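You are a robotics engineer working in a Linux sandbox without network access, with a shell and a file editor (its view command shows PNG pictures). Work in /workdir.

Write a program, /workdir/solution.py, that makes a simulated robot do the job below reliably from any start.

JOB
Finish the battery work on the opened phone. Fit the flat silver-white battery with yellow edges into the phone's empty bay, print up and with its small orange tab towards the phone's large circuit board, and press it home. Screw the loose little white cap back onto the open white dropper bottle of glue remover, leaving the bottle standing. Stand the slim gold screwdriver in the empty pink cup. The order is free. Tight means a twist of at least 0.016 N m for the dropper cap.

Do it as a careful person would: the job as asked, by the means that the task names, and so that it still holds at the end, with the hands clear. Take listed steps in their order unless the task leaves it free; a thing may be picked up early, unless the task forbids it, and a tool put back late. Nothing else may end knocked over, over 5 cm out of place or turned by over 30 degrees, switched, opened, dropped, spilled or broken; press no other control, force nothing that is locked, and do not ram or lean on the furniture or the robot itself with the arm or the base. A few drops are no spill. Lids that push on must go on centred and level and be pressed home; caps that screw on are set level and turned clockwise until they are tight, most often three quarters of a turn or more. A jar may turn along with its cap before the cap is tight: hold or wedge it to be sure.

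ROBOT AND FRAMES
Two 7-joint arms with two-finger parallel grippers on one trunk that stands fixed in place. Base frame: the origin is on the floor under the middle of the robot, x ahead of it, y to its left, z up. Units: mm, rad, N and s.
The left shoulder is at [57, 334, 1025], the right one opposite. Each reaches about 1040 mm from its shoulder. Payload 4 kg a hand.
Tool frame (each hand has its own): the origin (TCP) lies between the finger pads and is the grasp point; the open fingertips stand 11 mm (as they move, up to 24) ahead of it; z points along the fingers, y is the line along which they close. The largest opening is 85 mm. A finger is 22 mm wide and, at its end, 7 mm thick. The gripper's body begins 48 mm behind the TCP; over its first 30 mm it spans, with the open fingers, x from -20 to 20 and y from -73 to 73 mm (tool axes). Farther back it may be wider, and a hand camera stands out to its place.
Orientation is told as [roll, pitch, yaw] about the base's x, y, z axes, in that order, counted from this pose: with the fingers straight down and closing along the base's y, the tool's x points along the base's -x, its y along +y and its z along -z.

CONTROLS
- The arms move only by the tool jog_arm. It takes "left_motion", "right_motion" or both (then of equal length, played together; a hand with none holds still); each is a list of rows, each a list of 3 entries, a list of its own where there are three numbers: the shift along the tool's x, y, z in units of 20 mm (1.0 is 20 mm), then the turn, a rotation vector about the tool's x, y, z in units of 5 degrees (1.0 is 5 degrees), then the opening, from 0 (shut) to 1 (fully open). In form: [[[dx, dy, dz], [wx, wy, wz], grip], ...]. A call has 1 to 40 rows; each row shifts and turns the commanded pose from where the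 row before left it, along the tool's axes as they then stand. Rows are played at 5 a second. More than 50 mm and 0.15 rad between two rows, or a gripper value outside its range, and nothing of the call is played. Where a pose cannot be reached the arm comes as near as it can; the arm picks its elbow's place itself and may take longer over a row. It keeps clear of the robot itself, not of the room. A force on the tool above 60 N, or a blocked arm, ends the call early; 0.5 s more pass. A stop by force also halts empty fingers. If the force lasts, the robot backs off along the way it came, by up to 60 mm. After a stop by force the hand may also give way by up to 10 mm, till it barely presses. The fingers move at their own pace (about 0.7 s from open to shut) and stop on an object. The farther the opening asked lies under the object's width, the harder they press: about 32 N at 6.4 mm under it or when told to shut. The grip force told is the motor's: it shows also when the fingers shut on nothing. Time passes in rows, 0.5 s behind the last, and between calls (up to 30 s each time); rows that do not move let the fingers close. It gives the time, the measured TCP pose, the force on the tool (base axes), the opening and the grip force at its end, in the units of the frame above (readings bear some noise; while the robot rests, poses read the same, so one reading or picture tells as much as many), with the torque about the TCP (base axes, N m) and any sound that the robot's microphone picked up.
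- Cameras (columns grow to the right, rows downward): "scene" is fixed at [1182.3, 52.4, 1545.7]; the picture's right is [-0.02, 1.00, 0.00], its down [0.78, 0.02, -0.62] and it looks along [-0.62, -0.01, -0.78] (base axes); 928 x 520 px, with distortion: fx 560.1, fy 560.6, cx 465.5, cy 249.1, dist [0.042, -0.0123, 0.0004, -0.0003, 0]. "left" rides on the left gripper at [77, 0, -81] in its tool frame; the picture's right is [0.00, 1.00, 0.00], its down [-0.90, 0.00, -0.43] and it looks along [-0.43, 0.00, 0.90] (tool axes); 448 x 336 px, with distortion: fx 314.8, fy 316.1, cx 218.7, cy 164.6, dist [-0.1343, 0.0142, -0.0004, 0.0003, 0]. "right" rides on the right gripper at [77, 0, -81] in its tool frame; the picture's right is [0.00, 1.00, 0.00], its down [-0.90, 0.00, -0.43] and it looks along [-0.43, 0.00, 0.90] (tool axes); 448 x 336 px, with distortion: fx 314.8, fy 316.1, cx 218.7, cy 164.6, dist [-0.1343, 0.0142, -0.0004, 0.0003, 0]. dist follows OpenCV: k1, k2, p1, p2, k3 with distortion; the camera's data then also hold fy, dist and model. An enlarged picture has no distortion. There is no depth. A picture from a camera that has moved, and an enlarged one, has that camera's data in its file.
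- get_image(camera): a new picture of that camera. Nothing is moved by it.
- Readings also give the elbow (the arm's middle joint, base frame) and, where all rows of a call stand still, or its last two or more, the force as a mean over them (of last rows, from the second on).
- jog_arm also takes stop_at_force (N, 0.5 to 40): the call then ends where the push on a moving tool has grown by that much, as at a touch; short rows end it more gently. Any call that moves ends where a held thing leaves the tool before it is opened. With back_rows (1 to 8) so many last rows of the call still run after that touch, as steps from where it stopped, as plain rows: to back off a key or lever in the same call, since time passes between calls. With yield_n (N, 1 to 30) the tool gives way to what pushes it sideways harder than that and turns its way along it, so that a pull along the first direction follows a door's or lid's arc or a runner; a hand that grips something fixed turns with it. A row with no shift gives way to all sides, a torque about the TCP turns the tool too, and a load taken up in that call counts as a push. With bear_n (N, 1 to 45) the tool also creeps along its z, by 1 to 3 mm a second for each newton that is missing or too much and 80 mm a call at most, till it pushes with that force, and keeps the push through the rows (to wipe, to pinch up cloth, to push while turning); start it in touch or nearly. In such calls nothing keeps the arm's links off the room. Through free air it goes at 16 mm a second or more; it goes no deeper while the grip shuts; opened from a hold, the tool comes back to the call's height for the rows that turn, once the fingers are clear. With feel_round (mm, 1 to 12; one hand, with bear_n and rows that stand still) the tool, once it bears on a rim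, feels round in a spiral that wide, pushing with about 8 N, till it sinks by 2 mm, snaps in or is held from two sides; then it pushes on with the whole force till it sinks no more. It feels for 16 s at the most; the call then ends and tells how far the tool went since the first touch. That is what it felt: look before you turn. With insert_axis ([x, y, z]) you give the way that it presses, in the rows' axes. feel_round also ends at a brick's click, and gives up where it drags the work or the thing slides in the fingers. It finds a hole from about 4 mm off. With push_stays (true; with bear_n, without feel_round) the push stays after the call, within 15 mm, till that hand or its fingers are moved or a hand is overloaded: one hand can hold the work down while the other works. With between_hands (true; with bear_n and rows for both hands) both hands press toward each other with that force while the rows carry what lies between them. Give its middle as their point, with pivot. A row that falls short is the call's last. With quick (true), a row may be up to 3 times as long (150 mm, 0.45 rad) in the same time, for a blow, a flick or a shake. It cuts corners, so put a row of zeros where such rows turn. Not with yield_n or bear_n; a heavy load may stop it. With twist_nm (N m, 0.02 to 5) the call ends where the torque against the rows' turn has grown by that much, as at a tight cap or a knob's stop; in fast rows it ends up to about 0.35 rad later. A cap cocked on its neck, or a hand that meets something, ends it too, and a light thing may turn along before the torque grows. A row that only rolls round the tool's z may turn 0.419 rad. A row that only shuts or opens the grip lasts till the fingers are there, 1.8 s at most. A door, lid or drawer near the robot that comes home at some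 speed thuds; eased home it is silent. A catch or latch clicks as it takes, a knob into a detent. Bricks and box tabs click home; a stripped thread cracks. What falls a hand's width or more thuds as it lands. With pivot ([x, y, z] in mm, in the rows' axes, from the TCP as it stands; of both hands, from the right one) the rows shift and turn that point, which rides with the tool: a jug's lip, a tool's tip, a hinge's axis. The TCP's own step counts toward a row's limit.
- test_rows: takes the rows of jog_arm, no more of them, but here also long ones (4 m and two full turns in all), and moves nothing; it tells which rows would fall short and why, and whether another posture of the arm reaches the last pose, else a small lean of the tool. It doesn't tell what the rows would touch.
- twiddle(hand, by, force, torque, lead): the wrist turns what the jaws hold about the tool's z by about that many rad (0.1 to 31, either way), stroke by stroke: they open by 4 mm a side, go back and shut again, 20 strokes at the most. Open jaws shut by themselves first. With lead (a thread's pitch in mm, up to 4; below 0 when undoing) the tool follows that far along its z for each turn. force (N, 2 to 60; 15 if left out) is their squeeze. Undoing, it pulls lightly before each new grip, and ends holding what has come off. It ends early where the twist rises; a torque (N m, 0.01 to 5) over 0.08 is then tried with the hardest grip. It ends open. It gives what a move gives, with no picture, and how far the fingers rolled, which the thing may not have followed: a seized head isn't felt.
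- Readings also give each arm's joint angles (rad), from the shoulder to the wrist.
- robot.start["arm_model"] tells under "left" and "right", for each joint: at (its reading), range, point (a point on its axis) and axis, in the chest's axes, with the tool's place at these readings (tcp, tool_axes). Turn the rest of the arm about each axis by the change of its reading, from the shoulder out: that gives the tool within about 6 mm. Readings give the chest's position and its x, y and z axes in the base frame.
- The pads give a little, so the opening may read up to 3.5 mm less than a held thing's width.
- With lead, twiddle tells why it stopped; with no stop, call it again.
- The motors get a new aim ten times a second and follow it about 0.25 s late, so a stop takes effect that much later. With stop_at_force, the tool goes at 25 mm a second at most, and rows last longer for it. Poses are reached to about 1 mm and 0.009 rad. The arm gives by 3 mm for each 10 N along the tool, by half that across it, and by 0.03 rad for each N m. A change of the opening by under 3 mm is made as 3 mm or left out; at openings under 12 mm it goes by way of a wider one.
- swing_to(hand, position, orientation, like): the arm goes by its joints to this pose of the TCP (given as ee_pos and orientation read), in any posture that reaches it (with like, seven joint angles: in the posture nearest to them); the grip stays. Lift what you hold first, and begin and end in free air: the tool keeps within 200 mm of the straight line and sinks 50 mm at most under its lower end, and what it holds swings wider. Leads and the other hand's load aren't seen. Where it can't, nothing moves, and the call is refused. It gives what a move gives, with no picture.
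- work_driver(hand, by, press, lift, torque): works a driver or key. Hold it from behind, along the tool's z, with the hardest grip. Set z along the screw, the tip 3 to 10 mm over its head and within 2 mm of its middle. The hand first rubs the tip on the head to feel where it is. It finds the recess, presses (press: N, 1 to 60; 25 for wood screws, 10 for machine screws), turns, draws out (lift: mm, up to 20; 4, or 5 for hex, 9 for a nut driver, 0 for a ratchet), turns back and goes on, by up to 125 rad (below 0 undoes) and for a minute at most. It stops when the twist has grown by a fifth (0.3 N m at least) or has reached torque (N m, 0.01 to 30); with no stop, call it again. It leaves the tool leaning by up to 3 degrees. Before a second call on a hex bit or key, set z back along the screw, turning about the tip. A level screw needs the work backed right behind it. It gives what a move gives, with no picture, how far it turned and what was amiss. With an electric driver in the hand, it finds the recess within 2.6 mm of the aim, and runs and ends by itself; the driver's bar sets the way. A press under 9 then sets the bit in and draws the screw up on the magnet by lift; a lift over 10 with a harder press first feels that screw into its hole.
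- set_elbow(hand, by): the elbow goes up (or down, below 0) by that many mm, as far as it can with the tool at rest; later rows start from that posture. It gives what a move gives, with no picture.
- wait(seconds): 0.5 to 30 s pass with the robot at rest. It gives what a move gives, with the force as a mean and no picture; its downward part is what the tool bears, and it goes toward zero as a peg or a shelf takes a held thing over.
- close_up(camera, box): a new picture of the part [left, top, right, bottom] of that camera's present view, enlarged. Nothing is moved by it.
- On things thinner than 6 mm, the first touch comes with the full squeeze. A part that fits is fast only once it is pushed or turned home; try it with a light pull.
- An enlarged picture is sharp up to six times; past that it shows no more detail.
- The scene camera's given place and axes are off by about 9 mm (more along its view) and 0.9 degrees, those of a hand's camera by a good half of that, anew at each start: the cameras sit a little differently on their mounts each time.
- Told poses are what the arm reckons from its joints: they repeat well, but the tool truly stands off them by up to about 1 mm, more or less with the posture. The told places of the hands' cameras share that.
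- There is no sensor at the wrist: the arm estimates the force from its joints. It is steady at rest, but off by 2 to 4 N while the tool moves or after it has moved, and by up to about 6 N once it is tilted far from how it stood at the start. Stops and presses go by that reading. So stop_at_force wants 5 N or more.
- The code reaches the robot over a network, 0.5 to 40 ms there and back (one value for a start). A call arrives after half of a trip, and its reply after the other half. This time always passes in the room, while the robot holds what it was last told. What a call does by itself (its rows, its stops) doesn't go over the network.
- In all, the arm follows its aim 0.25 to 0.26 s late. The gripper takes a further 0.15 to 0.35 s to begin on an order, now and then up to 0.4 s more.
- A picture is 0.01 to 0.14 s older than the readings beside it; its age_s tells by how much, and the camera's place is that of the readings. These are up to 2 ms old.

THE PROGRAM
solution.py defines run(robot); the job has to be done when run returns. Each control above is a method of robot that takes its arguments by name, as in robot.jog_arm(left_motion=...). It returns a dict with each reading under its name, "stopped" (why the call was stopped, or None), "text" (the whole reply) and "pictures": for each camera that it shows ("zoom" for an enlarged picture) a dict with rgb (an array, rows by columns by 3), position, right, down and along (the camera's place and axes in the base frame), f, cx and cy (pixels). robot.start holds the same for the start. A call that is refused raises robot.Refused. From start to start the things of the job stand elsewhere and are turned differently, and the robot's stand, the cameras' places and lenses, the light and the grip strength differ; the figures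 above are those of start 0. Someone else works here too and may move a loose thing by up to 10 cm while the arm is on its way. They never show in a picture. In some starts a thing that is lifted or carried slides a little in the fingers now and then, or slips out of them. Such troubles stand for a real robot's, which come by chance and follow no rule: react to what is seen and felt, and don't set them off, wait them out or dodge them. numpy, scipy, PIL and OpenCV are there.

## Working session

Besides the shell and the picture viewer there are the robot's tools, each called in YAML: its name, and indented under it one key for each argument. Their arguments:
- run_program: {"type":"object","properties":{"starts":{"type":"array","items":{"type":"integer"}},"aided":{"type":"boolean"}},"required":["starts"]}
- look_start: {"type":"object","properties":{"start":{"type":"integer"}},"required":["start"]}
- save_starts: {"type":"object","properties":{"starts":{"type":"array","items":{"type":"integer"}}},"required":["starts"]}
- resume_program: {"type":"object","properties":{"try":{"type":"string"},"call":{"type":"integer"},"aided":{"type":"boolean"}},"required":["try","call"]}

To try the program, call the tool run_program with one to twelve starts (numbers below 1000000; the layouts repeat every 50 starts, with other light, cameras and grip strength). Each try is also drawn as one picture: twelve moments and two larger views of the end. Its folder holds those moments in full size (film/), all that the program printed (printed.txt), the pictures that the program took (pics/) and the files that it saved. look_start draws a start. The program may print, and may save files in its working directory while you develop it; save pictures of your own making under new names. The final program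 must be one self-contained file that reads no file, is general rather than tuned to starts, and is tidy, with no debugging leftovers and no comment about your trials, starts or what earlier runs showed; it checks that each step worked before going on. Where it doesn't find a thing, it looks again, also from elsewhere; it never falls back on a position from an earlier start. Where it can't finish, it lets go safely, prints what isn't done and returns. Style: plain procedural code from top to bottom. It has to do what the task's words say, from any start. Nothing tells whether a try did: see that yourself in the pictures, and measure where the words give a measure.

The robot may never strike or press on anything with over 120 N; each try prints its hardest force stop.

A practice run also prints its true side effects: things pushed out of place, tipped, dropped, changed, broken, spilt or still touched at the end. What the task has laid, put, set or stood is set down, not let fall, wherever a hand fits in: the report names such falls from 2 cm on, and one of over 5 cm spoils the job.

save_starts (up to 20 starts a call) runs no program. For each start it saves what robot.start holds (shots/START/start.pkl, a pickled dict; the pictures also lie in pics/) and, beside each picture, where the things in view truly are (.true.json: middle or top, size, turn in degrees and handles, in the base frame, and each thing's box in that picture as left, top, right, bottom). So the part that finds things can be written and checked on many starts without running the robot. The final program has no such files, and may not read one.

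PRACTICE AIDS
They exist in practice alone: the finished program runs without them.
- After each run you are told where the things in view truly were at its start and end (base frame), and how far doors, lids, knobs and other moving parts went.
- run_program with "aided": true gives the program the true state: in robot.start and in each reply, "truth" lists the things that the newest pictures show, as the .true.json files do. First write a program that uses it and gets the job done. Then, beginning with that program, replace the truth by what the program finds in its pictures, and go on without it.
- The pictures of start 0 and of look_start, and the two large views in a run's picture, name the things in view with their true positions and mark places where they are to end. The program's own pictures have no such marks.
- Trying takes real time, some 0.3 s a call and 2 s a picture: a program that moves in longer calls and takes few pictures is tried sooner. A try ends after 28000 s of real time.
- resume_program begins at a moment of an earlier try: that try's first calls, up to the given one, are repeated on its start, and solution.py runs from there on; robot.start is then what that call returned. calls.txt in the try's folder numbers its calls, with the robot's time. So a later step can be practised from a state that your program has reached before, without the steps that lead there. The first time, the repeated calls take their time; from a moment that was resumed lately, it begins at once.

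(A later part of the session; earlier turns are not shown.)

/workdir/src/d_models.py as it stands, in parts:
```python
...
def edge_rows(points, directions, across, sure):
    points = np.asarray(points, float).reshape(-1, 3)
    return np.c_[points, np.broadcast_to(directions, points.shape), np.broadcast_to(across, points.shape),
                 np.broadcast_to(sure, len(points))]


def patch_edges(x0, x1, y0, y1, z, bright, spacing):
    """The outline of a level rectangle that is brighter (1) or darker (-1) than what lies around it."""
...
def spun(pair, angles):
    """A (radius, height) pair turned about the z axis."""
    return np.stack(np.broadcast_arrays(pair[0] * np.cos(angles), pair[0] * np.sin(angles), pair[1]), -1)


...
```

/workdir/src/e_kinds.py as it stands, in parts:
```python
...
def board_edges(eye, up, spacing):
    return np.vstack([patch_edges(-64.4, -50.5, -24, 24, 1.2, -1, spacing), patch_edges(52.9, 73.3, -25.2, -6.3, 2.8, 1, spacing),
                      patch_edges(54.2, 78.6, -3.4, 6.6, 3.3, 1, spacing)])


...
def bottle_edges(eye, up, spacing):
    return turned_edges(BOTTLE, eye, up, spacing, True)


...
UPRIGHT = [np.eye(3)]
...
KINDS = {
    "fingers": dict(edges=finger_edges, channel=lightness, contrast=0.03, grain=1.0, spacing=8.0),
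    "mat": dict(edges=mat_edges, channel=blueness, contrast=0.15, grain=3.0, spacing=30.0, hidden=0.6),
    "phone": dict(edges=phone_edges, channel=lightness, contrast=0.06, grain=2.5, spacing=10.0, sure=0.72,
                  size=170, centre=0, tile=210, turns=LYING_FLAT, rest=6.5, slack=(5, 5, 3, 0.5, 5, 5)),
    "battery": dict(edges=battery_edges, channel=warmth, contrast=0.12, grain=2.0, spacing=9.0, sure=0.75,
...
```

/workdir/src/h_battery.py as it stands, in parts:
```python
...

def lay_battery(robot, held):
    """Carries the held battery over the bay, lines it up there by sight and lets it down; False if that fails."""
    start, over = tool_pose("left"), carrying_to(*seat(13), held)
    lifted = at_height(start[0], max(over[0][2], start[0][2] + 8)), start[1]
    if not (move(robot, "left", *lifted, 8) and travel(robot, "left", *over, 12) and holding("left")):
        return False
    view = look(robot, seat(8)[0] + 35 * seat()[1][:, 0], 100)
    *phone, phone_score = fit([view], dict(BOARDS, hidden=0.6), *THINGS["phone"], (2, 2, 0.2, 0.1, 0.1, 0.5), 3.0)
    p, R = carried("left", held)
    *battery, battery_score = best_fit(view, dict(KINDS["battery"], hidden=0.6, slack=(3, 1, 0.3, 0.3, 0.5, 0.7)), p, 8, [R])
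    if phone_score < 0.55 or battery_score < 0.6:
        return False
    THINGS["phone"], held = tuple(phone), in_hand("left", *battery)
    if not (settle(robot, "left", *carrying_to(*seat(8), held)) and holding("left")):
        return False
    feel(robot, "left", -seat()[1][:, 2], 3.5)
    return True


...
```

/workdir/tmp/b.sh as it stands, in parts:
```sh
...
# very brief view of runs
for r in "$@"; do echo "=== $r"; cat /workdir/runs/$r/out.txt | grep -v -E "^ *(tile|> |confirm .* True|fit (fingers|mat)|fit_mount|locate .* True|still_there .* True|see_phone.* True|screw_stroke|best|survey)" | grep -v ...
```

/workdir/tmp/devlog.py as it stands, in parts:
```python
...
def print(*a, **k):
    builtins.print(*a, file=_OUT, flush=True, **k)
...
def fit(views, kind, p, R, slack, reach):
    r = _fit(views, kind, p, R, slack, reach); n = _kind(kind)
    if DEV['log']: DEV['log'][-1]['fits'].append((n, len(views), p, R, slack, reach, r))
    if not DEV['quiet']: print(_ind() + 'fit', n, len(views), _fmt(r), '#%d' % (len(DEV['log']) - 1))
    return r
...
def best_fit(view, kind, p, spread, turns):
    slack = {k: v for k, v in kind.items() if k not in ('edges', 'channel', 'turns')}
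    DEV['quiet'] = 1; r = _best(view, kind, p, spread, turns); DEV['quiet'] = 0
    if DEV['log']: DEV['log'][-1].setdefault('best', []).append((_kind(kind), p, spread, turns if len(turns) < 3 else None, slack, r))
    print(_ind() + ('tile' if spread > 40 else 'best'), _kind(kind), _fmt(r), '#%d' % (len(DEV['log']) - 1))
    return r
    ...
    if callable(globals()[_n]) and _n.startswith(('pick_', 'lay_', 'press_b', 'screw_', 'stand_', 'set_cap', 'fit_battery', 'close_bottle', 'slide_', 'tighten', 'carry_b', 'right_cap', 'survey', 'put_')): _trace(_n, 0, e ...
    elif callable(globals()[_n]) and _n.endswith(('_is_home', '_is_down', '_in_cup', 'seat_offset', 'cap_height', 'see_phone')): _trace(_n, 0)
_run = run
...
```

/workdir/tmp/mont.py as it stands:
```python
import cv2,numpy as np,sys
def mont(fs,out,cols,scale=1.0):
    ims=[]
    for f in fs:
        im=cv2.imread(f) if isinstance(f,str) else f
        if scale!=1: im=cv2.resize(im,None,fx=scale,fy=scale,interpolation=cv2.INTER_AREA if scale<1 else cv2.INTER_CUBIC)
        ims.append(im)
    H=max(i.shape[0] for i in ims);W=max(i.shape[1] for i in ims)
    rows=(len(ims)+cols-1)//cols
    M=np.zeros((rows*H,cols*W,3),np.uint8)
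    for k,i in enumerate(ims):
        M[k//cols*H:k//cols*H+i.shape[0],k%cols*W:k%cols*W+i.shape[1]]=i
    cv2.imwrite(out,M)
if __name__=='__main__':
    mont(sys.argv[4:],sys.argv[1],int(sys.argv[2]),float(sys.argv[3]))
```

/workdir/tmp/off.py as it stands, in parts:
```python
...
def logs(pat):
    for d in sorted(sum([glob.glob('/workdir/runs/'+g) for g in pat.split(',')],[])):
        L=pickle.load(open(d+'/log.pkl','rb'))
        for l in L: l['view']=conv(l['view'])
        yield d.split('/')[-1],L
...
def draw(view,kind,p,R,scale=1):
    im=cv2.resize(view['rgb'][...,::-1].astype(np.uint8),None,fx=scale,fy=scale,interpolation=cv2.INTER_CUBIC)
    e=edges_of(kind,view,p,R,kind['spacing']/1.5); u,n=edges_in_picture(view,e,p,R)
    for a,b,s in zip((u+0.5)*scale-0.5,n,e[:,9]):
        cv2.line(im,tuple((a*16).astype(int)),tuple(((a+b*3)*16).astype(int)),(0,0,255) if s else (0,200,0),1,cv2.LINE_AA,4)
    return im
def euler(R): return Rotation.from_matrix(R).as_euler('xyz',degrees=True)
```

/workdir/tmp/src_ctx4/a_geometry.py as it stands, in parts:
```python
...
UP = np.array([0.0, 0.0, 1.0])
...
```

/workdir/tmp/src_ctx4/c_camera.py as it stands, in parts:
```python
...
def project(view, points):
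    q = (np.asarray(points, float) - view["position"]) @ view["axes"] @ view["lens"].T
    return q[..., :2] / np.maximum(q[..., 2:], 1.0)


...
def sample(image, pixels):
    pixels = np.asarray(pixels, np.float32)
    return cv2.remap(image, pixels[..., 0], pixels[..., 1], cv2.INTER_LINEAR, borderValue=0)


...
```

View /workdir/tmp/m1.png

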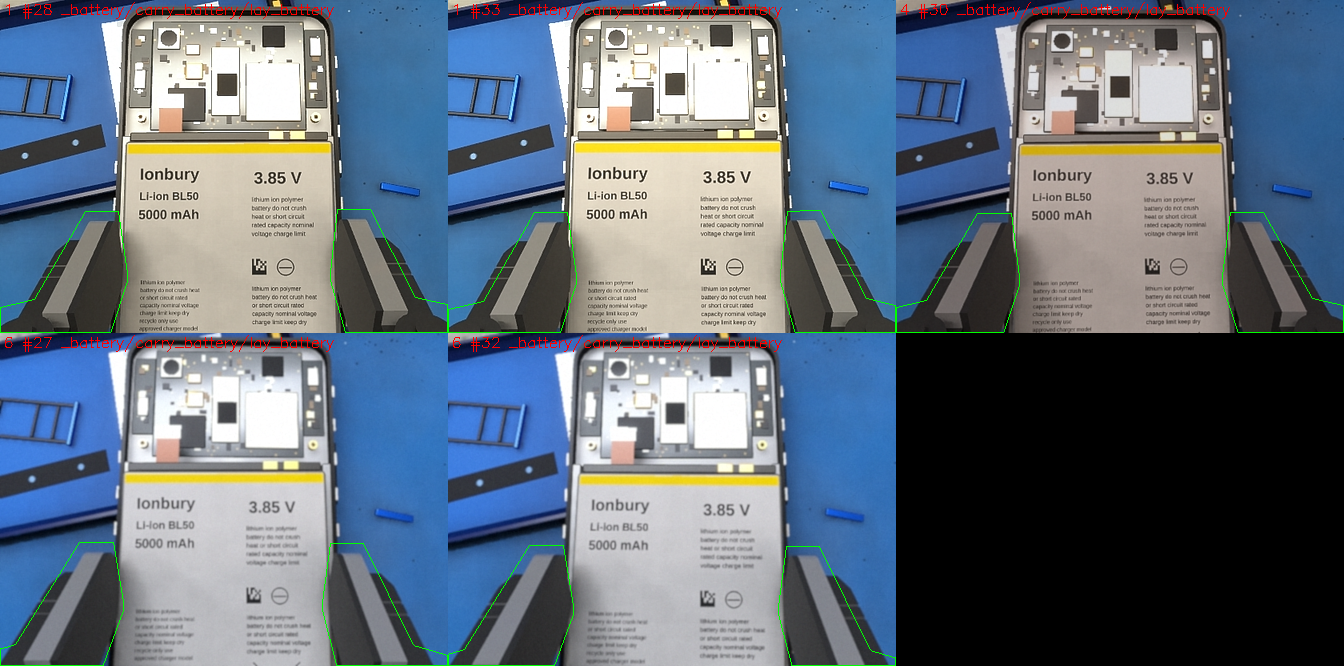

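```bash
cd /workdir/tmp; cat > c5.py <<'E'
from off import *
ims=[]
for name,L in logs('025_start3,025_start4'):
    for l in L:
        if l['tag'].endswith('lay_battery'):
            f=[f for f in l['fits'] if f[0]=='board'][0]; p,R,s=f[-1]
            xs=np.arange(88,44,-0.1); ys=np.arange(40,-40,-0.1)
            g=np.stack(np.broadcast_arrays(xs[:,None],ys[None,:],2.8),-1)@R.T+p
            im=sample(l['view']['rgb'],project(l['view'],g))[...,::-1].astype(np.uint8).copy()
            for x in range(45,88,5): cv2.putText(im,str(x),(0,int((88-x)*10)+4),0,0.4,(0,0,255),1); cv2.line(im,(20,int((88-x)*10)),(800,int((88-x)*10)),(0,255,0),1) if x%10==0 else 0
            for y in range(-30,40,10): cv2.putText(im,str(y),(int((40-y)*10)-8,10),0,0.4,(0,0,255),1); cv2.line(im,(int((40-y)*10),12),(int((40-y)*10),440),(0,255,0),1)
            ims.append(im)
mont(ims,'m1.png',2,1.0)
ims=[]
for name,L in logs('025_start[1346],022_start2'):
    l=[l for l in L if 'cap_height' in l['tag']][0]
    b=l['best'][0][-1]; c=l['fits'][-1][-1]
    im=draw(l['view'],KINDS['bottle'],*b[:2],2); im2=draw(l['view'],KINDS['cap'],*c[:2],2)
    ims.append(np.minimum(im,im2)[100:640,300:600]); print(name,b[2],c[2],c[0][2]-b[0][2])
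mont(ims,'m2.png',5,1.1)
E
python c5.py
```

```text
022_start2 0.49276089668273926 0.79287643973709 38.36745429343546
025_start1 0.5191951775402757 0.690293448311942 39.24892455865427
025_start3 0.5938778763297219 0.6825157710484095 38.92339918507787
025_start4 0.5439644099781348 0.7564583369663783 39.37444604105167
025_start6 0.5557259559631348 0.7217527662004743 39.251196185274694
```

View /workdir/tmp/m1.png

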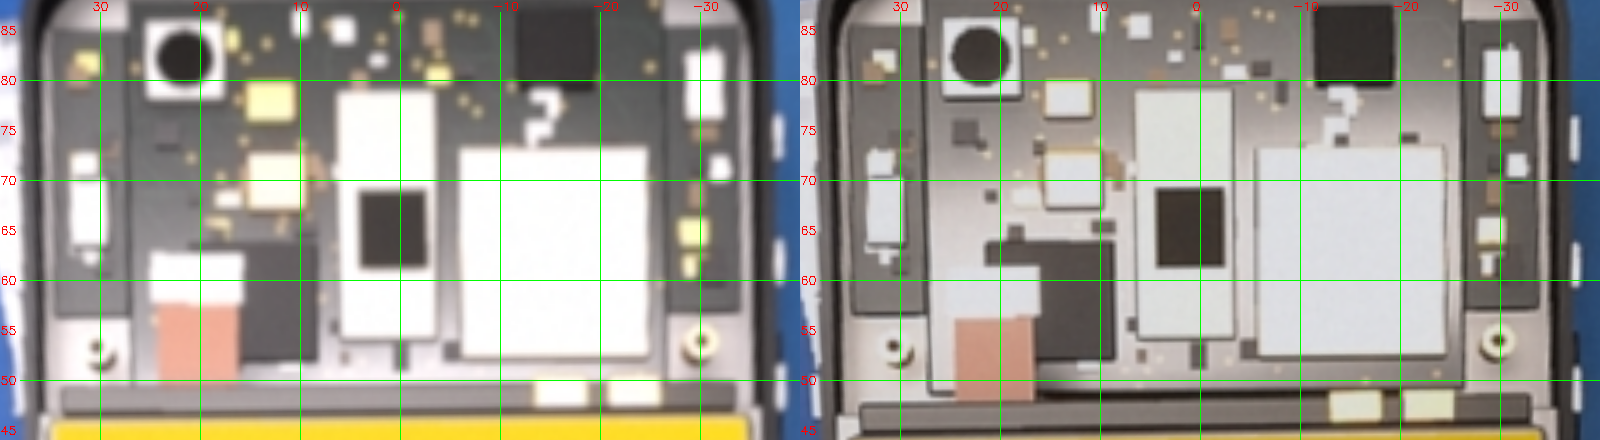

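View /workdir/tmp/m2.png

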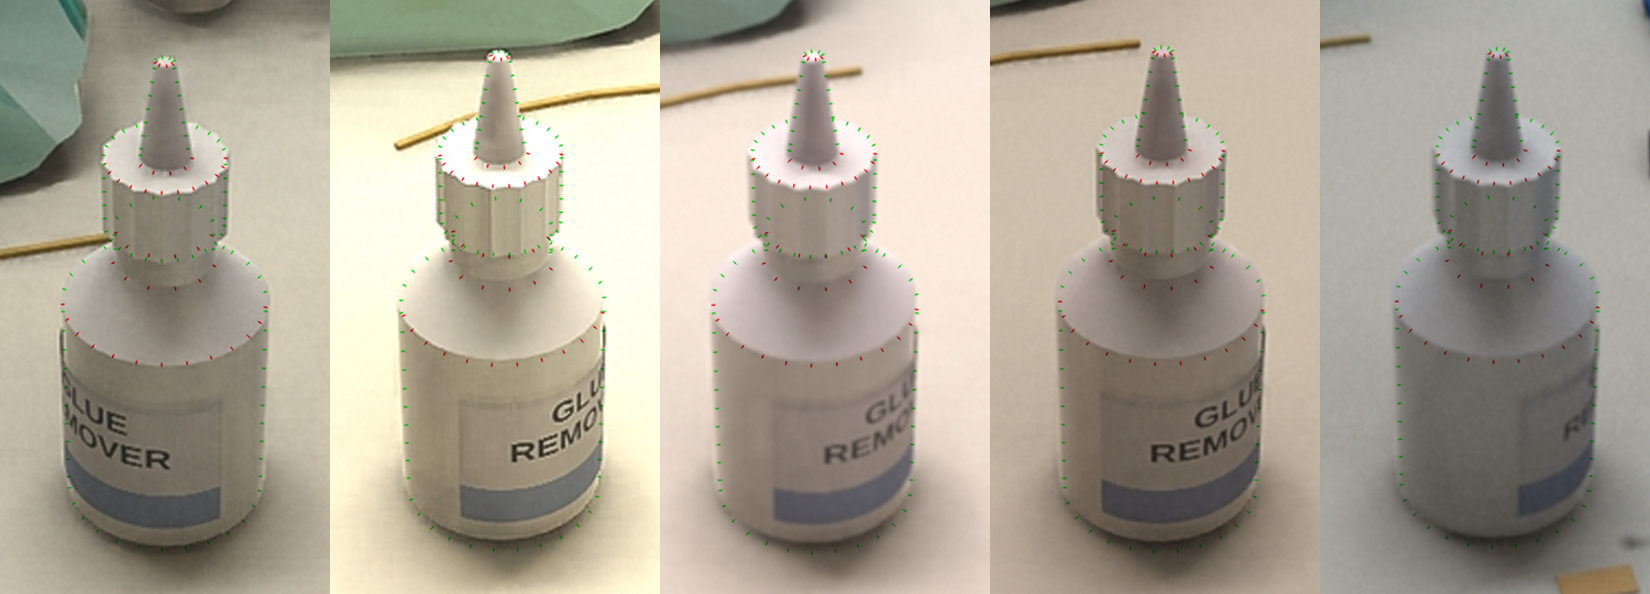

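```bash
cd /workdir/tmp; cat > c6.py <<'E'
from off import *
def sh(lo,hi):
    def shoulder_edges(eye,up,spacing):
        e=bottle_edges(eye,up,spacing); return e[(e[:,2]>lo)&(e[:,2]<hi)&((e[:,9]>0)|(e[:,2]<27))]
    return dict(KINDS['bottle'],edges=shoulder_edges)
for name,L in logs('025_start[1346],022_start2'):
  for l in L:
    if 'cap_height' in l['tag']:
        out=[]
        for k in (sh(2,35),sh(2,30),sh(-1,35)):
            p,R,s=best_fit(l['view'],k,l['best'][0][1],8,UPRIGHT)
            q,_,c=fit([l['view']],KINDS['cap'],p+39*UP,R,(0.05,0.05,3,0.1,0.1,0.1),2.5)
            out+=['%.2f (%.2f %.2f)'%(q[2]-p[2],s,c)]
        print(name,out,l['seen']['cap']['centre'][2]-l['seen']['bottle']['centre'][2])
def chips(eye,up,spacing):
    a=np.linspace(0,2*np.pi,int(40/spacing),endpoint=False)
    return np.vstack([board_edges(eye,up,spacing),patch_edges(61.2,69.2,-2.6,4.3,3.3,-1,spacing/2),patch_edges(79.2,87,-19.5,-11.6,2.8,-1,spacing/2),
       edge_rows(spun((2.9,3.3),a)+[82.3,21.7,0],spun((1,0),a+np.pi/2),spun((1,0),a),1)])
for name,L in logs('025_start[1346],022_start2'):
  n=0
  for l in L:
    for f in l['fits']:
        if f[0] in('board','boards') and (l['tag'].endswith('lay_battery') or 'see_phone' in l['tag']) and n<7 and f is l['fits'][0]:
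            n+=1
            h=0.6 if l['tag'].endswith('lay_battery') else 0
            r=fit([l['view']],dict(KINDS['phone'],edges=chips,grain=2.0,spacing=8.0,hidden=h),*f[2:6])
            print(name,l['tag'][-11:],f[-1][0],euler(f[-1][1])[2].round(1),'%.2f'%f[-1][2],'|',r[0]-f[-1][0],euler(r[1])[2].round(1),'%.2f'%r[2])
E
python c6.py
```

```text
022_start2 ['38.32 (0.64 0.79)', '38.32 (0.76 0.79)', '40.38 (0.61 0.26)'] 30.0
025_start1 ['38.42 (0.63 0.71)', '38.41 (0.76 0.70)', '39.23 (0.68 0.69)'] 30.0
025_start1 ['38.48 (0.67 0.66)', '38.47 (0.79 0.66)', '38.53 (0.63 0.65)'] 30.0
025_start3 ['38.28 (0.67 0.68)', '38.25 (0.80 0.68)', '38.61 (0.68 0.68)'] 30.0
025_start4 ['38.49 (0.66 0.76)', '38.48 (0.82 0.76)', '39.93 (0.63 0.22)'] 30.0
025_start4 ['38.51 (0.65 0.77)', '38.49 (0.80 0.77)', '39.28 (0.67 0.77)'] 30.0
025_start4 ['38.46 (0.65 0.75)', '38.44 (0.80 0.75)', '39.34 (0.63 0.75)'] 30.0
025_start4 ['38.48 (0.65 0.76)', '38.47 (0.81 0.76)', '38.40 (0.59 0.75)'] 30.0
025_start6 ['38.42 (0.65 0.72)', '38.40 (0.77 0.72)', '39.24 (0.64 0.72)'] 30.0
025_start6 ['38.48 (0.69 0.74)', '38.48 (0.81 0.74)', '39.09 (0.68 0.74)'] 30.0
025_start6 ['38.43 (0.68 0.71)', '38.40 (0.80 0.70)', '39.28 (0.67 0.70)'] 30.0
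025_start6 ['38.49 (0.68 0.74)', '38.48 (0.80 0.74)', '38.49 (0.59 0.73)'] 30.0
022_start2 lay_battery [888.95 -86.   769.85] -9.4 0.88 | [-0.05 -0.05 -0.  ] -9.5 0.93
025_start1 y/see_phone [839.27 -34.79 769.36] -9.0 0.81 | [-0.07 -0.08 -0.52] -9.1 0.86
025_start1 lay_battery [838.76 -34.51 769.39] -9.7 0.47 | [-0.13 -0.2   0.05] -9.4 0.72
025_start1 y/see_phone [839.07 -34.71 769.7 ] -9.0 0.79 | [-0.07 -0.09 -0.54] -9.1 0.84
025_start1 lay_battery [838.75 -34.56 769.73] -9.6 0.44 | [-0.13 -0.05  0.03] -9.4 0.69
025_start1 y/see_phone [839.33 -34.54 769.71] -9.0 0.80 | [-0.07 -0.09 -0.5 ] -9.1 0.85
025_start1 lay_battery [839.15 -33.81 769.68] -9.4 0.41 | [-0.14 -0.93  0.12] -9.3 0.70
025_start1 y/see_phone [839.38 -34.55 769.73] -9.0 0.82 | [-0.07 -0.1  -0.55] -9.0 0.86
025_start3 y/see_phone [890.07 -84.69 771.88] -9.0 0.84 | [-0.11 -0.03 -0.36] -9.0 0.84
025_start3 lay_battery [889.71 -85.01 771.82] -9.6 0.90 | [-0.17 -0.29 -0.01] -9.3 0.91
025_start3 y/see_phone [891.5  -85.46 771.89] -9.0 0.83 | [-0.08 -0.03 -0.27] -9.0 0.83
025_start3 y/see_phone [889.66 -84.58 771.34] -8.1 0.83 | [-0.11 -0.03 -0.33] -8.1 0.84
025_start4 y/see_phone [839.02 -35.73 769.37] -9.2 0.85 | [-0.09 -0.05 -0.47] -9.2 0.87
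025_start4 lay_battery [838.48 -35.39 769.4 ] -9.7 0.61 | [-0.1  -0.17  0.04] -9.5 0.79
025_start4 y/see_phone [838.09 -35.45 769.05] -9.7 0.84 | [-0.09 -0.05 -0.43] -9.7 0.87
025_start4 y/see_phone [837.14 -34.76 768.94] -8.7 0.85 | [-0.1  -0.05 -0.47] -8.7 0.86
025_start6 y/see_phone [788.75 -34.35 768.38] -9.1 0.84 | [-0.11 -0.04 -0.36] -9.1 0.84
025_start6 lay_battery [788.77 -33.74 768.42] -9.6 0.52 | [ 0.05 -0.32  0.02] -9.6 0.75
025_start6 y/see_phone [788.96 -34.13 768.31] -9.1 0.83 | [-0.1  -0.02 -0.33] -9.1 0.84
025_start6 lay_battery [788.95 -33.64 768.35] -9.9 0.54 | [ 0.02 -0.42  0.01] -9.5 0.76
025_start6 y/see_phone [789.   -33.96 768.18] -9.1 0.84 | [-0.1  -0.03 -0.31] -9.1 0.85
025_start6 lay_battery [788.71 -33.71 768.21] -9.9 0.57 | [-0.   -0.28  0.04] -9.5 0.77
025_start6 y/see_phone [789.99 -33.08 769.01] -9.3 0.84 | [-0.1  -0.04 -0.33] -9.3 0.84
```

```bash
cd /workdir; python - <<'E'
import pickle,numpy as np,json,glob
s=pickle.load(open('shots/1/start.pkl','rb'))
for h in ('left','right'):
    m=s['arm_model'][h]
    js=m['joints'] if isinstance(m,dict) and 'joints' in m else m
    for j in js: print(h,j)
    if isinstance(m,dict): print({k:v for k,v in m.items() if k!='joints'})
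T={}
for k in (1,4,9,14,19,23):
  for f in glob.glob('shots/%d/pics/*.true.json'%k):
    for t in json.load(open(f))['things']: T[t['name']]=t
for n,t in T.items():
    c=t.get('centre')
    if c and 730<c[0]<1010 and -260<c[1]<380 and t.get('size'): print(n,c,t['size'],t.get('yaw'),t.get('foot_top_z'))
E
grep -h "MOVE FAILED right" runs/025_start1/out.txt | cut -c1-260
```

```text
left at
left range
left point
left axis
left slides
left tcp
left tool_axes
{'at': [-0.61628, 0.5058, -1.18665, 1.53641, 0.47176, 1.41825, 2.5426], 'range': [[-3.05433, 3.05433], [-2.19911, 2.19911], [-3.05433, 3.05433], [0.03491, 2.53073], [-3.05433, 3.05433], [-2.04204, 2.04204], [-3.05433, 3.05433]], 'point': [[60.0, 330.0, -128.4], [56.9, 334.4, 0.0], [136.4, 398.5, 184.0], [216.7, 452.5, 370.9], [384.1, 331.4, 342.2], [470.5, 272.3, 326.2], [470.5, 272.1, 158.7]], 'axis': [[0.0, 0.0, -1.0], [-0.578, 0.816, 0.0], [0.3954, 0.2801, 0.8748], [0.4452, 0.7746, -0.4493], [0.8165, -0.5571, -0.1514], [0.5636, 0.826, -0.0001], [0.0004, -0.0004, -1.0]], 'slides': [False, False, False, False, False, False, False], 'tcp': [470.5, 272.0, 16.7], 'tool_axes': [[-1.0, -0.0003, -0.0004], [-0.0003, 1.0, -0.0004], [0.0004, -0.0004, -1.0]]}
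right at
right range
right point
right axis
right slides
right tcp
right tool_axes
{'at': [-0.01815, 0.55885, -0.67248, 1.32715, 0.34488, 1.37288, 2.49582], 'range': [[-3.05433, 3.05433], [-2.19911, 2.19911], [-3.05433, 3.05433], [0.03491, 2.53073], [-3.05433, 3.05433], [-2.04204, 2.04204], [-3.05433, 3.05433]], 'point': [[60.0, -330.0, -128.4], [59.9, -335.4, 0.0], [171.3, -343.8, 178.4], [279.6, -340.8, 358.8], [439.4, -212.7, 319.7], [522.2, -150.0, 298.7], [522.0, -150.1, 131.3]], 'axis': [[0.0, 0.0, 1.0], [0.0182, 0.9998, 0.0], [-0.5301, 0.0096, -0.8479], [-0.5138, 0.7917, 0.3303], [-0.7825, -0.5904, 0.1979], [-0.6025, 0.7981, -0.0011], [0.0004, 0.0016, 1.0]], 'slides': [False, False, False, False, False, False, False], 'tcp': [522.0, -150.3, -10.8], 'tool_axes': [[-1.0, -0.0009, 0.0004], [-0.0009, 1.0, -0.0016], [-0.0004, -0.0016, -1.0]]}
opened phone [851.0, -37.0, 772.0] [75.0, 162.0, 7.0] -99.0 [763.0, 781.0]
glue remover bottle [888.0, 170.0, 779.0] [23.0, 23.0, 38.0] -156.0 [760.0, 798.0]
precision screwdriver [775.0, -153.0, 767.0] [12.0, 12.0, 106.0] 0.0 [760.0, 775.0]
pen cup [825.0, -160.0, 793.0] [51.0, 50.0, 60.0] -90.0 [763.0, 823.0]
charging port board [782.0, -26.0, 768.0] [48.0, 14.0, 2.0] -99.0 [766.0, 770.0]
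glue wad [831.0, -193.0, 763.0] [16.0, 30.0, 8.0] -91.0 [757.0, 769.0]
volume key [858.0, -100.0, 764.0] [14.0, 7.0, 2.0] -90.0 [763.0, 765.0]
dropper cap [790.0, 200.0, 770.0] [14.0, 13.0, 21.0] -90.0 [760.0, 781.0]
rubber scrap [856.0, -196.0, 761.0] [7.0, 6.0, 2.0] -90.0 [760.0, 762.0]
tape scrap [819.0, 177.0, 760.0] [9.0, 5.0, 0.0] -90.0 [760.0, 760.0]
phone battery [817.0, 85.0, 765.0] [63.0, 100.0, 4.0] -90.0 [763.0, 767.0]
    MOVE FAILED right ([ 768.6  -202.3   852.55] E[164.9   0.3  89.8]) at ([ 769.1 -203.   851.7] E[164.9   0.3  89.8]) [0.2  0.97 0.   0.96 0.07 0.95 1.33]
    MOVE FAILED right ([ 846.1  -155.    931.32] E[-180.    77.3 -167.5]) at ([ 812.8 -219.2  874.9] E[159.9  24.3 102.6]) [0.36 1.02 0.11 0.89 0.41 0.94 1.36]
```

```bash
cd /workdir/tmp; cat > c7.py <<'E'
from off import *
for name,L in logs('025_start4'):
    vs=[l for l in L if l['tag']=='survey']; mat=L[10]['things']['mat']
    ims=[]
    for l in (vs[6],vs[1]):
        xs=np.arange(200,-130,-0.8); ys=np.arange(400,-280,-0.8)
        g=np.stack(np.broadcast_arrays(xs[:,None],ys[None,:],4.0),-1)@mat[1].T+mat[0]
        im=sample(l['view']['rgb'],project(l['view'],g))[...,::-1].astype(np.uint8).copy()
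        for x in range(-100,200,50): cv2.putText(im,str(x),(0,int((200-x)/0.8)),0,0.4,(0,0,255),1); cv2.line(im,(20,int((200-x)/0.8)),(850,int((200-x)/0.8)),(0,255,0),1)
        for y in range(-250,400,50): cv2.putText(im,str(y),(int((400-y)/0.8)-8,10),0,0.4,(0,0,255),1); cv2.line(im,(int((400-y)/0.8),12),(int((400-y)/0.8),440),(0,255,0),1)
        ims.append(im)
    mont(ims,'m1.png',2,1.0)
E
python c7.py
```

```text
(no output)
```

View /workdir/tmp/m1.png

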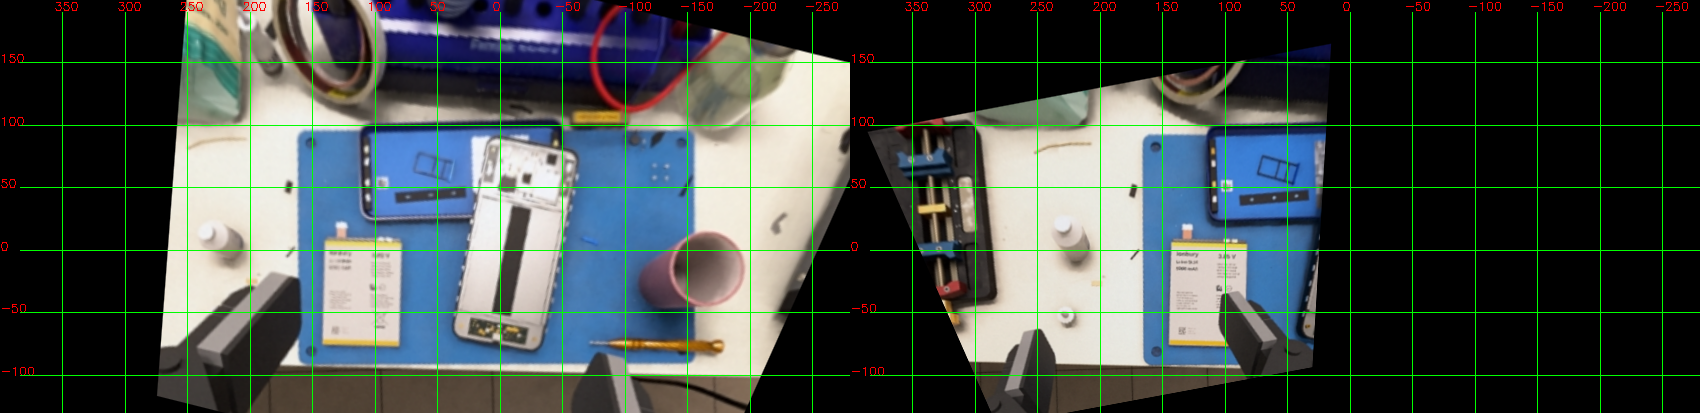

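```bash
cd /workdir && wc -l src/*.py && cat src/a_geometry.py src/b_hand.py src/c_camera.py
```

```text
   73 src/a_geometry.py
  173 src/b_hand.py
   82 src/c_camera.py
  185 src/d_models.py
   83 src/e_kinds.py
   67 src/f_mount.py
  221 src/g_bench.py
  146 src/h_battery.py
  149 src/i_cap.py
   93 src/j_driver.py
   18 src/k_run.py
 1290 total
"""Fits the battery into the phone, screws the cap onto the dropper bottle and stands the screwdriver in the cup.

Units are mm, N and degrees unless a name says otherwise; places are in the base frame.
"""
import math

import cv2
import numpy as np
from scipy.spatial.transform import Rotation


# ---------------------------------------------------------------- geometry

UP = np.array([0.0, 0.0, 1.0])
FINGERS_DOWN = np.diag([-1.0, 1.0, -1.0])


def norm(v):
    return float(np.linalg.norm(v))


def unit(v):
    return np.asarray(v, float) / norm(v)


def flat(v):
    return np.array([v[0], v[1], 0.0])


def at_height(p, z):
    return np.array([p[0], p[1], z])


def rot(rotvec):
    return Rotation.from_rotvec(rotvec).as_matrix()


def rotvec(R):
    return Rotation.from_matrix(R).as_rotvec()


def yawed(degrees):
    return rot([0, 0, math.radians(degrees)])


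def heading_of(v):
    return math.degrees(math.atan2(v[1], v[0]))


def wrapped(degrees):
    return (degrees + 180) % 360 - 180


def angle_between(Ra, Rb):
    return math.degrees(norm(rotvec(Ra.T @ Rb)))


def slope_of(R):
    """How far the z axis of R leans from the vertical."""
    return math.degrees(math.acos(min(1.0, R[2, 2])))


def bettered(errors, x, scale):
    """One Gauss-Newton step towards the least sum of squared errors."""
    now = errors(x)
    slopes = np.array([errors(x + step) - now for step in np.diag(scale * 1e-4)]).T / 1e-4
    return x - scale * np.linalg.lstsq(slopes, now, rcond=None)[0]


def lean(heading, tilt, roll=0.0):
    """Tool axes with the fingers leaning by tilt towards heading; at roll 0 the camera is on top."""
    return yawed(heading) @ rot([0, -math.radians(tilt), 0]) @ np.diag([1.0, -1.0, -1.0]) @ yawed(roll)


# ---------------------------------------------------------------- the hand and the room it needs

FULL_OPENING = 85.0
WRIST_BEHIND_TCP = 309.5
WRIST_REACH = 705.0
SHOULDERS = {"left": np.array([60.0, 330.0, 1025.0]), "right": np.array([60.0, -330.0, 1025.0])}

ARMS = {"reading": None, "heard": "", "opening": {}, "posture": {}, "camera": None, "mount": np.zeros(6)}
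THINGS = {}


def finger_end(opening):
    """How far ahead of the TCP the fingers end; they swing forward as they close."""
    return math.sqrt(57.5 ** 2 - (opening / 2 - 5.5) ** 2) - 33.0


def finger_heel(opening):
    """The edge of the finger ends that is lowest when the hand leans with its camera on top."""
    return np.array([-11.0, 0.0, finger_end(opening)])


def hand_parts(opening):
    """The hand as tapered blocks, each given by its eight corners in the tool frame."""
    end, half = finger_end(opening), opening / 2
    cuts = [(end, 11, half, half + 7), (end - 34, 11, half, half + 8), (end - 46, 14, half, half + 31),
            (end - 57, 20, half / 2, half + 31), (-62, 20, 0, max(61, half + 31)), (-95, 42, 0, 68), (-190, 45, 0, 45)]
    parts = [[[[(x, side * y, z) for x in (-thick, thick)] for y in (inner, outer)] for z, thick, inner, outer in pair]
             for pair in zip(cuts, cuts[1:]) for side in (-1, 1)]
    parts.append([[[(x, y, z) for x in (45, 95)] for y in (-24, 24)] for z in (-78, -150)])
    return np.array(parts, float)


def hand_points(opening):
    along, across, through = (np.linspace([1, 0], [0, 1], n) for n in (6, 4, 4))
    return np.einsum("ai,bj,ck,nijkd->nabcd", along, across, through, hand_parts(opening)).reshape(-1, 3)


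def gap_to(points, block):
    """The least distance from the points to an upright block with rounded sides; below 0 inside it."""
    middle, heading, half_sizes, radius, top = block
    q = np.abs((points - middle) @ yawed(heading))[:, :2] - half_sizes
    beside = np.linalg.norm(np.maximum(q, 0), axis=1) + np.minimum(q.max(1), 0) - radius
    above = points[:, 2] - top
    return np.where((beside > 0) & (above > 0), np.hypot(beside, above), np.maximum(beside, above)).min()


def clearance(points, blocks):
    return min((gap_to(points, block) for block in blocks), default=math.inf)


def reachable(hand, p, R):
    return norm(p - WRIST_BEHIND_TCP * R[:, 2] - SHOULDERS[hand]) < WRIST_REACH


def outward(hand, p):
    """The heading from the shoulder to a place."""
    return heading_of(p - SHOULDERS[hand])


# ---------------------------------------------------------------- moving

def keep(reply):
    ARMS["reading"] = reply
    ARMS["heard"] += str(reply.get("heard") or "")
    return reply


def tool_pose(hand):
    reading = ARMS["reading"]
    turn = Rotation.from_euler("xyz", reading[hand + "_orientation"]).as_matrix()
    return np.array(reading[hand + "_ee_pos"], float), turn @ FINGERS_DOWN


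def tool_point(hand, point):
    p, R = tool_pose(hand)
    return p + R @ point


def in_hand(hand, p, R):
    """A pose told in the tool frame."""
    q, Q = tool_pose(hand)
    return Q.T @ (p - q), Q.T @ R


def carried(hand, held):
    """Where a thing is that has the pose `held` in the tool frame."""
    return tool_point(hand, held[0]), tool_pose(hand)[1] @ held[1]


def carrying_to(p, R, held):
    """The tool's pose that brings the held thing to a pose."""
    return p - R @ held[1].T @ held[0], R @ held[1].T


def width(hand):
    return ARMS["reading"][hand + "_gripper_width"]


def poses_between(start, end, step=25.0, turn=6.0, about=(0.0, 0.0, 0.0)):
    """Poses that turn evenly while the tool point `about` runs along a straight line."""
    (p0, R0), (p1, R1) = start, end
    a, b = p0 + R0 @ about, p1 + R1 @ about
    count = max(1, math.ceil(max(norm(b - a) / step, angle_between(R0, R1) / turn)))
    turns = [(k / count, R0 @ rot(rotvec(R0.T @ R1) * k / count)) for k in range(1, count + 1)]
    return [(a + (b - a) * share - R @ about, R) for share, R in turns]


def follow(robot, hand, poses, rest=2, **options):
    """Plays the way from the present pose through the poses, then rests; False if the arm was stopped.

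    Rows are steps, so a push that the arm keeps up against something stays as it is.
    """
    grip = ARMS["opening"].get(hand, FULL_OPENING) / FULL_OPENING
    poses = [tool_pose(hand)] + poses
    poses += poses[-1:] * rest
    rows = [[(R0.T @ (p1 - p0) / 20).tolist(), (np.degrees(rotvec(R0.T @ R1)) / 5).tolist(), grip]
            for (p0, R0), (p1, R1) in zip(poses, poses[1:])]
    return not any(keep(robot.jog_arm(**{hand + "_motion": rows[first:first + 40]}, **options))["stopped"]
                   for first in range(0, len(rows), 40))


def move(robot, hand, p, R, step=25.0, about=(0.0, 0.0, 0.0)):
    """Goes straight to a pose; False if the arm was stopped or does not get there."""
    for _ in range(3):
        if not follow(robot, hand, poses_between(tool_pose(hand), (p, R), step, about=about)):
            return False
        if norm(tool_pose(hand)[0] - p) < 2.5 and angle_between(tool_pose(hand)[1], R) < 1.2:
            return True
    return False


def settle(robot, hand, p, R, step=8.0):
    """Goes to a pose and trims until the tool reads as being there."""
    arrived = move(robot, hand, p, R, step)
    for _ in range(6):
        q, Q = tool_pose(hand)
        if not arrived or norm(p - q) < 0.3:
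            break
        arrived = follow(robot, hand, [(q + 0.6 * (p - q), Q)], rest=1)
    return arrived


def shift(robot, hand, by, step=8.0, rest=2, **options):
    p, R = tool_pose(hand)
    return follow(robot, hand, poses_between((p, R), (p + by, R), step), rest, **options)


def feel(robot, hand, way, gap):
    """Creeps along a way until the tool touches; gives how far beyond the expected gap that is (below 0: sooner)."""
    goal, beyond = tool_pose(hand)[0] + gap * way, -gap
    for _ in range(2):
        shift(robot, hand, (10 - beyond) * way, 0.8, 0, stop_at_force=5.0)
        beyond = (tool_pose(hand)[0] - goal) @ way
        if beyond > -2.0:
            break
    return beyond


def press_way(hand, inward):
    """The way to aim for a press straight down: a little inward, because the arm stretches as it gives."""
    return -UP - inward * unit(flat(tool_pose(hand)[0] - SHOULDERS[hand]))


def set_fingers(robot, hand, opening):
    ARMS["opening"][hand] = opening
    return follow(robot, hand, [], rest=5)


def holding(hand):
    """Whether something keeps the fingers from closing as far as they were told to."""
    return width(hand) > ARMS["opening"][hand] + 3.0


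# ---------------------------------------------------------------- cameras

def as_view(picture):
    """A picture freed of lens distortion, with its camera and a mask of the pixels that show the room."""
    lens = np.array([[picture["f"], 0, picture["cx"]], [0, picture.get("fy", picture["f"]), picture["cy"]], [0, 0, 1]])
    dist = np.array(picture.get("dist", np.zeros(5)), float)
    left, _, right = np.linalg.svd(np.column_stack([picture["right"], picture["down"], picture["along"]]))
    rgb = picture["rgb"].astype(np.float32)
    return {"rgb": cv2.undistort(rgb, lens, dist), "free": cv2.undistort(np.ones(rgb.shape[:2], np.float32), lens, dist),
            "position": np.array(picture["position"], float), "axes": left @ right, "lens": lens, "dist": dist}


def remounted(view, mount):
    """The view of a camera that sits off its told place by mount (a rotation vector and a shift)."""
    return dict(view, position=view["position"] + view["axes"] @ mount[3:], axes=view["axes"] @ rot(mount[:3]))


def project(view, points):
    q = (np.asarray(points, float) - view["position"]) @ view["axes"] @ view["lens"].T
    return q[..., :2] / np.maximum(q[..., 2:], 1.0)


def camera_rays(view, pixels):
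    """Unit rays through the pixels, in the camera's own axes."""
    pixels = np.asarray(pixels, float).reshape(-1, 2)
    rays = np.c_[pixels, np.ones(len(pixels))] @ np.linalg.inv(view["lens"]).T
    return rays / np.linalg.norm(rays, axis=1, keepdims=True)


def on_plane(view, pixels, z):
    rays = camera_rays(view, pixels) @ view["axes"].T
    return view["position"] + rays * ((z - view["position"][2]) / rays[:, 2:])


def pixels_per_mm(view, p):
    return view["lens"][0, 0] / norm(p - view["position"])


def sample(image, pixels):
    pixels = np.asarray(pixels, np.float32)
    return cv2.remap(image, pixels[..., 0], pixels[..., 1], cv2.INTER_LINEAR, borderValue=0)


def in_sight(view, pixels):
    return sample(view["free"], pixels) > 0.99


def plan_grid(middle, half, mm_per_cell):
    """A square grid of places on a level plane; rows run along x and columns along y."""
    steps = np.arange(-half, half + mm_per_cell / 2, mm_per_cell)
    return middle + np.stack(np.broadcast_arrays(steps[:, None], steps[None, :], 0.0), -1)


def hand_camera(p, R):
    """The left hand's camera, which does all the close looking, as it stands with the tool at this pose."""
    camera = remounted(ARMS["camera"], ARMS["mount"])
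    return dict(camera, position=p + R @ camera["position"], axes=R @ camera["axes"])


def look(robot, at=None, size=None):
    """The hand camera's whole picture, or an enlarged one `size` high around a place, with the fingers masked."""
    p, R = tool_pose("left")
    if at is None:
        picture = robot.get_image(camera="left")["pictures"]["left"]
    else:
        camera = hand_camera(p, R)
        frame = np.array(camera["free"].shape[::-1], float)
        half = frame / 2 * np.clip(size * pixels_per_mm(camera, at) / frame[1], 1 / 6, 0.95)
        ray = unit((at - camera["position"]) @ camera["axes"])
        pixel = cv2.projectPoints(np.maximum(ray, [-1, -1, 0.7])[None], np.zeros(3), np.zeros(3), camera["lens"], camera["dist"])[0]
        middle = np.clip(pixel.ravel(), half, frame - half)
        box = [int(v) for v in np.r_[middle - half, middle + half]]
        picture = robot.close_up(camera="left", box=box)["pictures"]["zoom"]
    view = remounted(dict(as_view(picture), position=p + R @ ARMS["camera"]["position"]), ARMS["mount"])
    for part in hand_parts(width("left"))[:8]:
        corners = np.clip(project(view, part.reshape(-1, 3) @ R.T + p), -9000, 9000)
        cv2.fillConvexPoly(view["free"], cv2.convexHull(corners.astype(np.int32)), 0.0)
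    margin = 2 * int(1 + pixels_per_mm(view, p)) + 1
    view["free"] = cv2.erode(view["free"], np.ones((margin, margin), np.uint8), borderValue=1.0)
    return view
```

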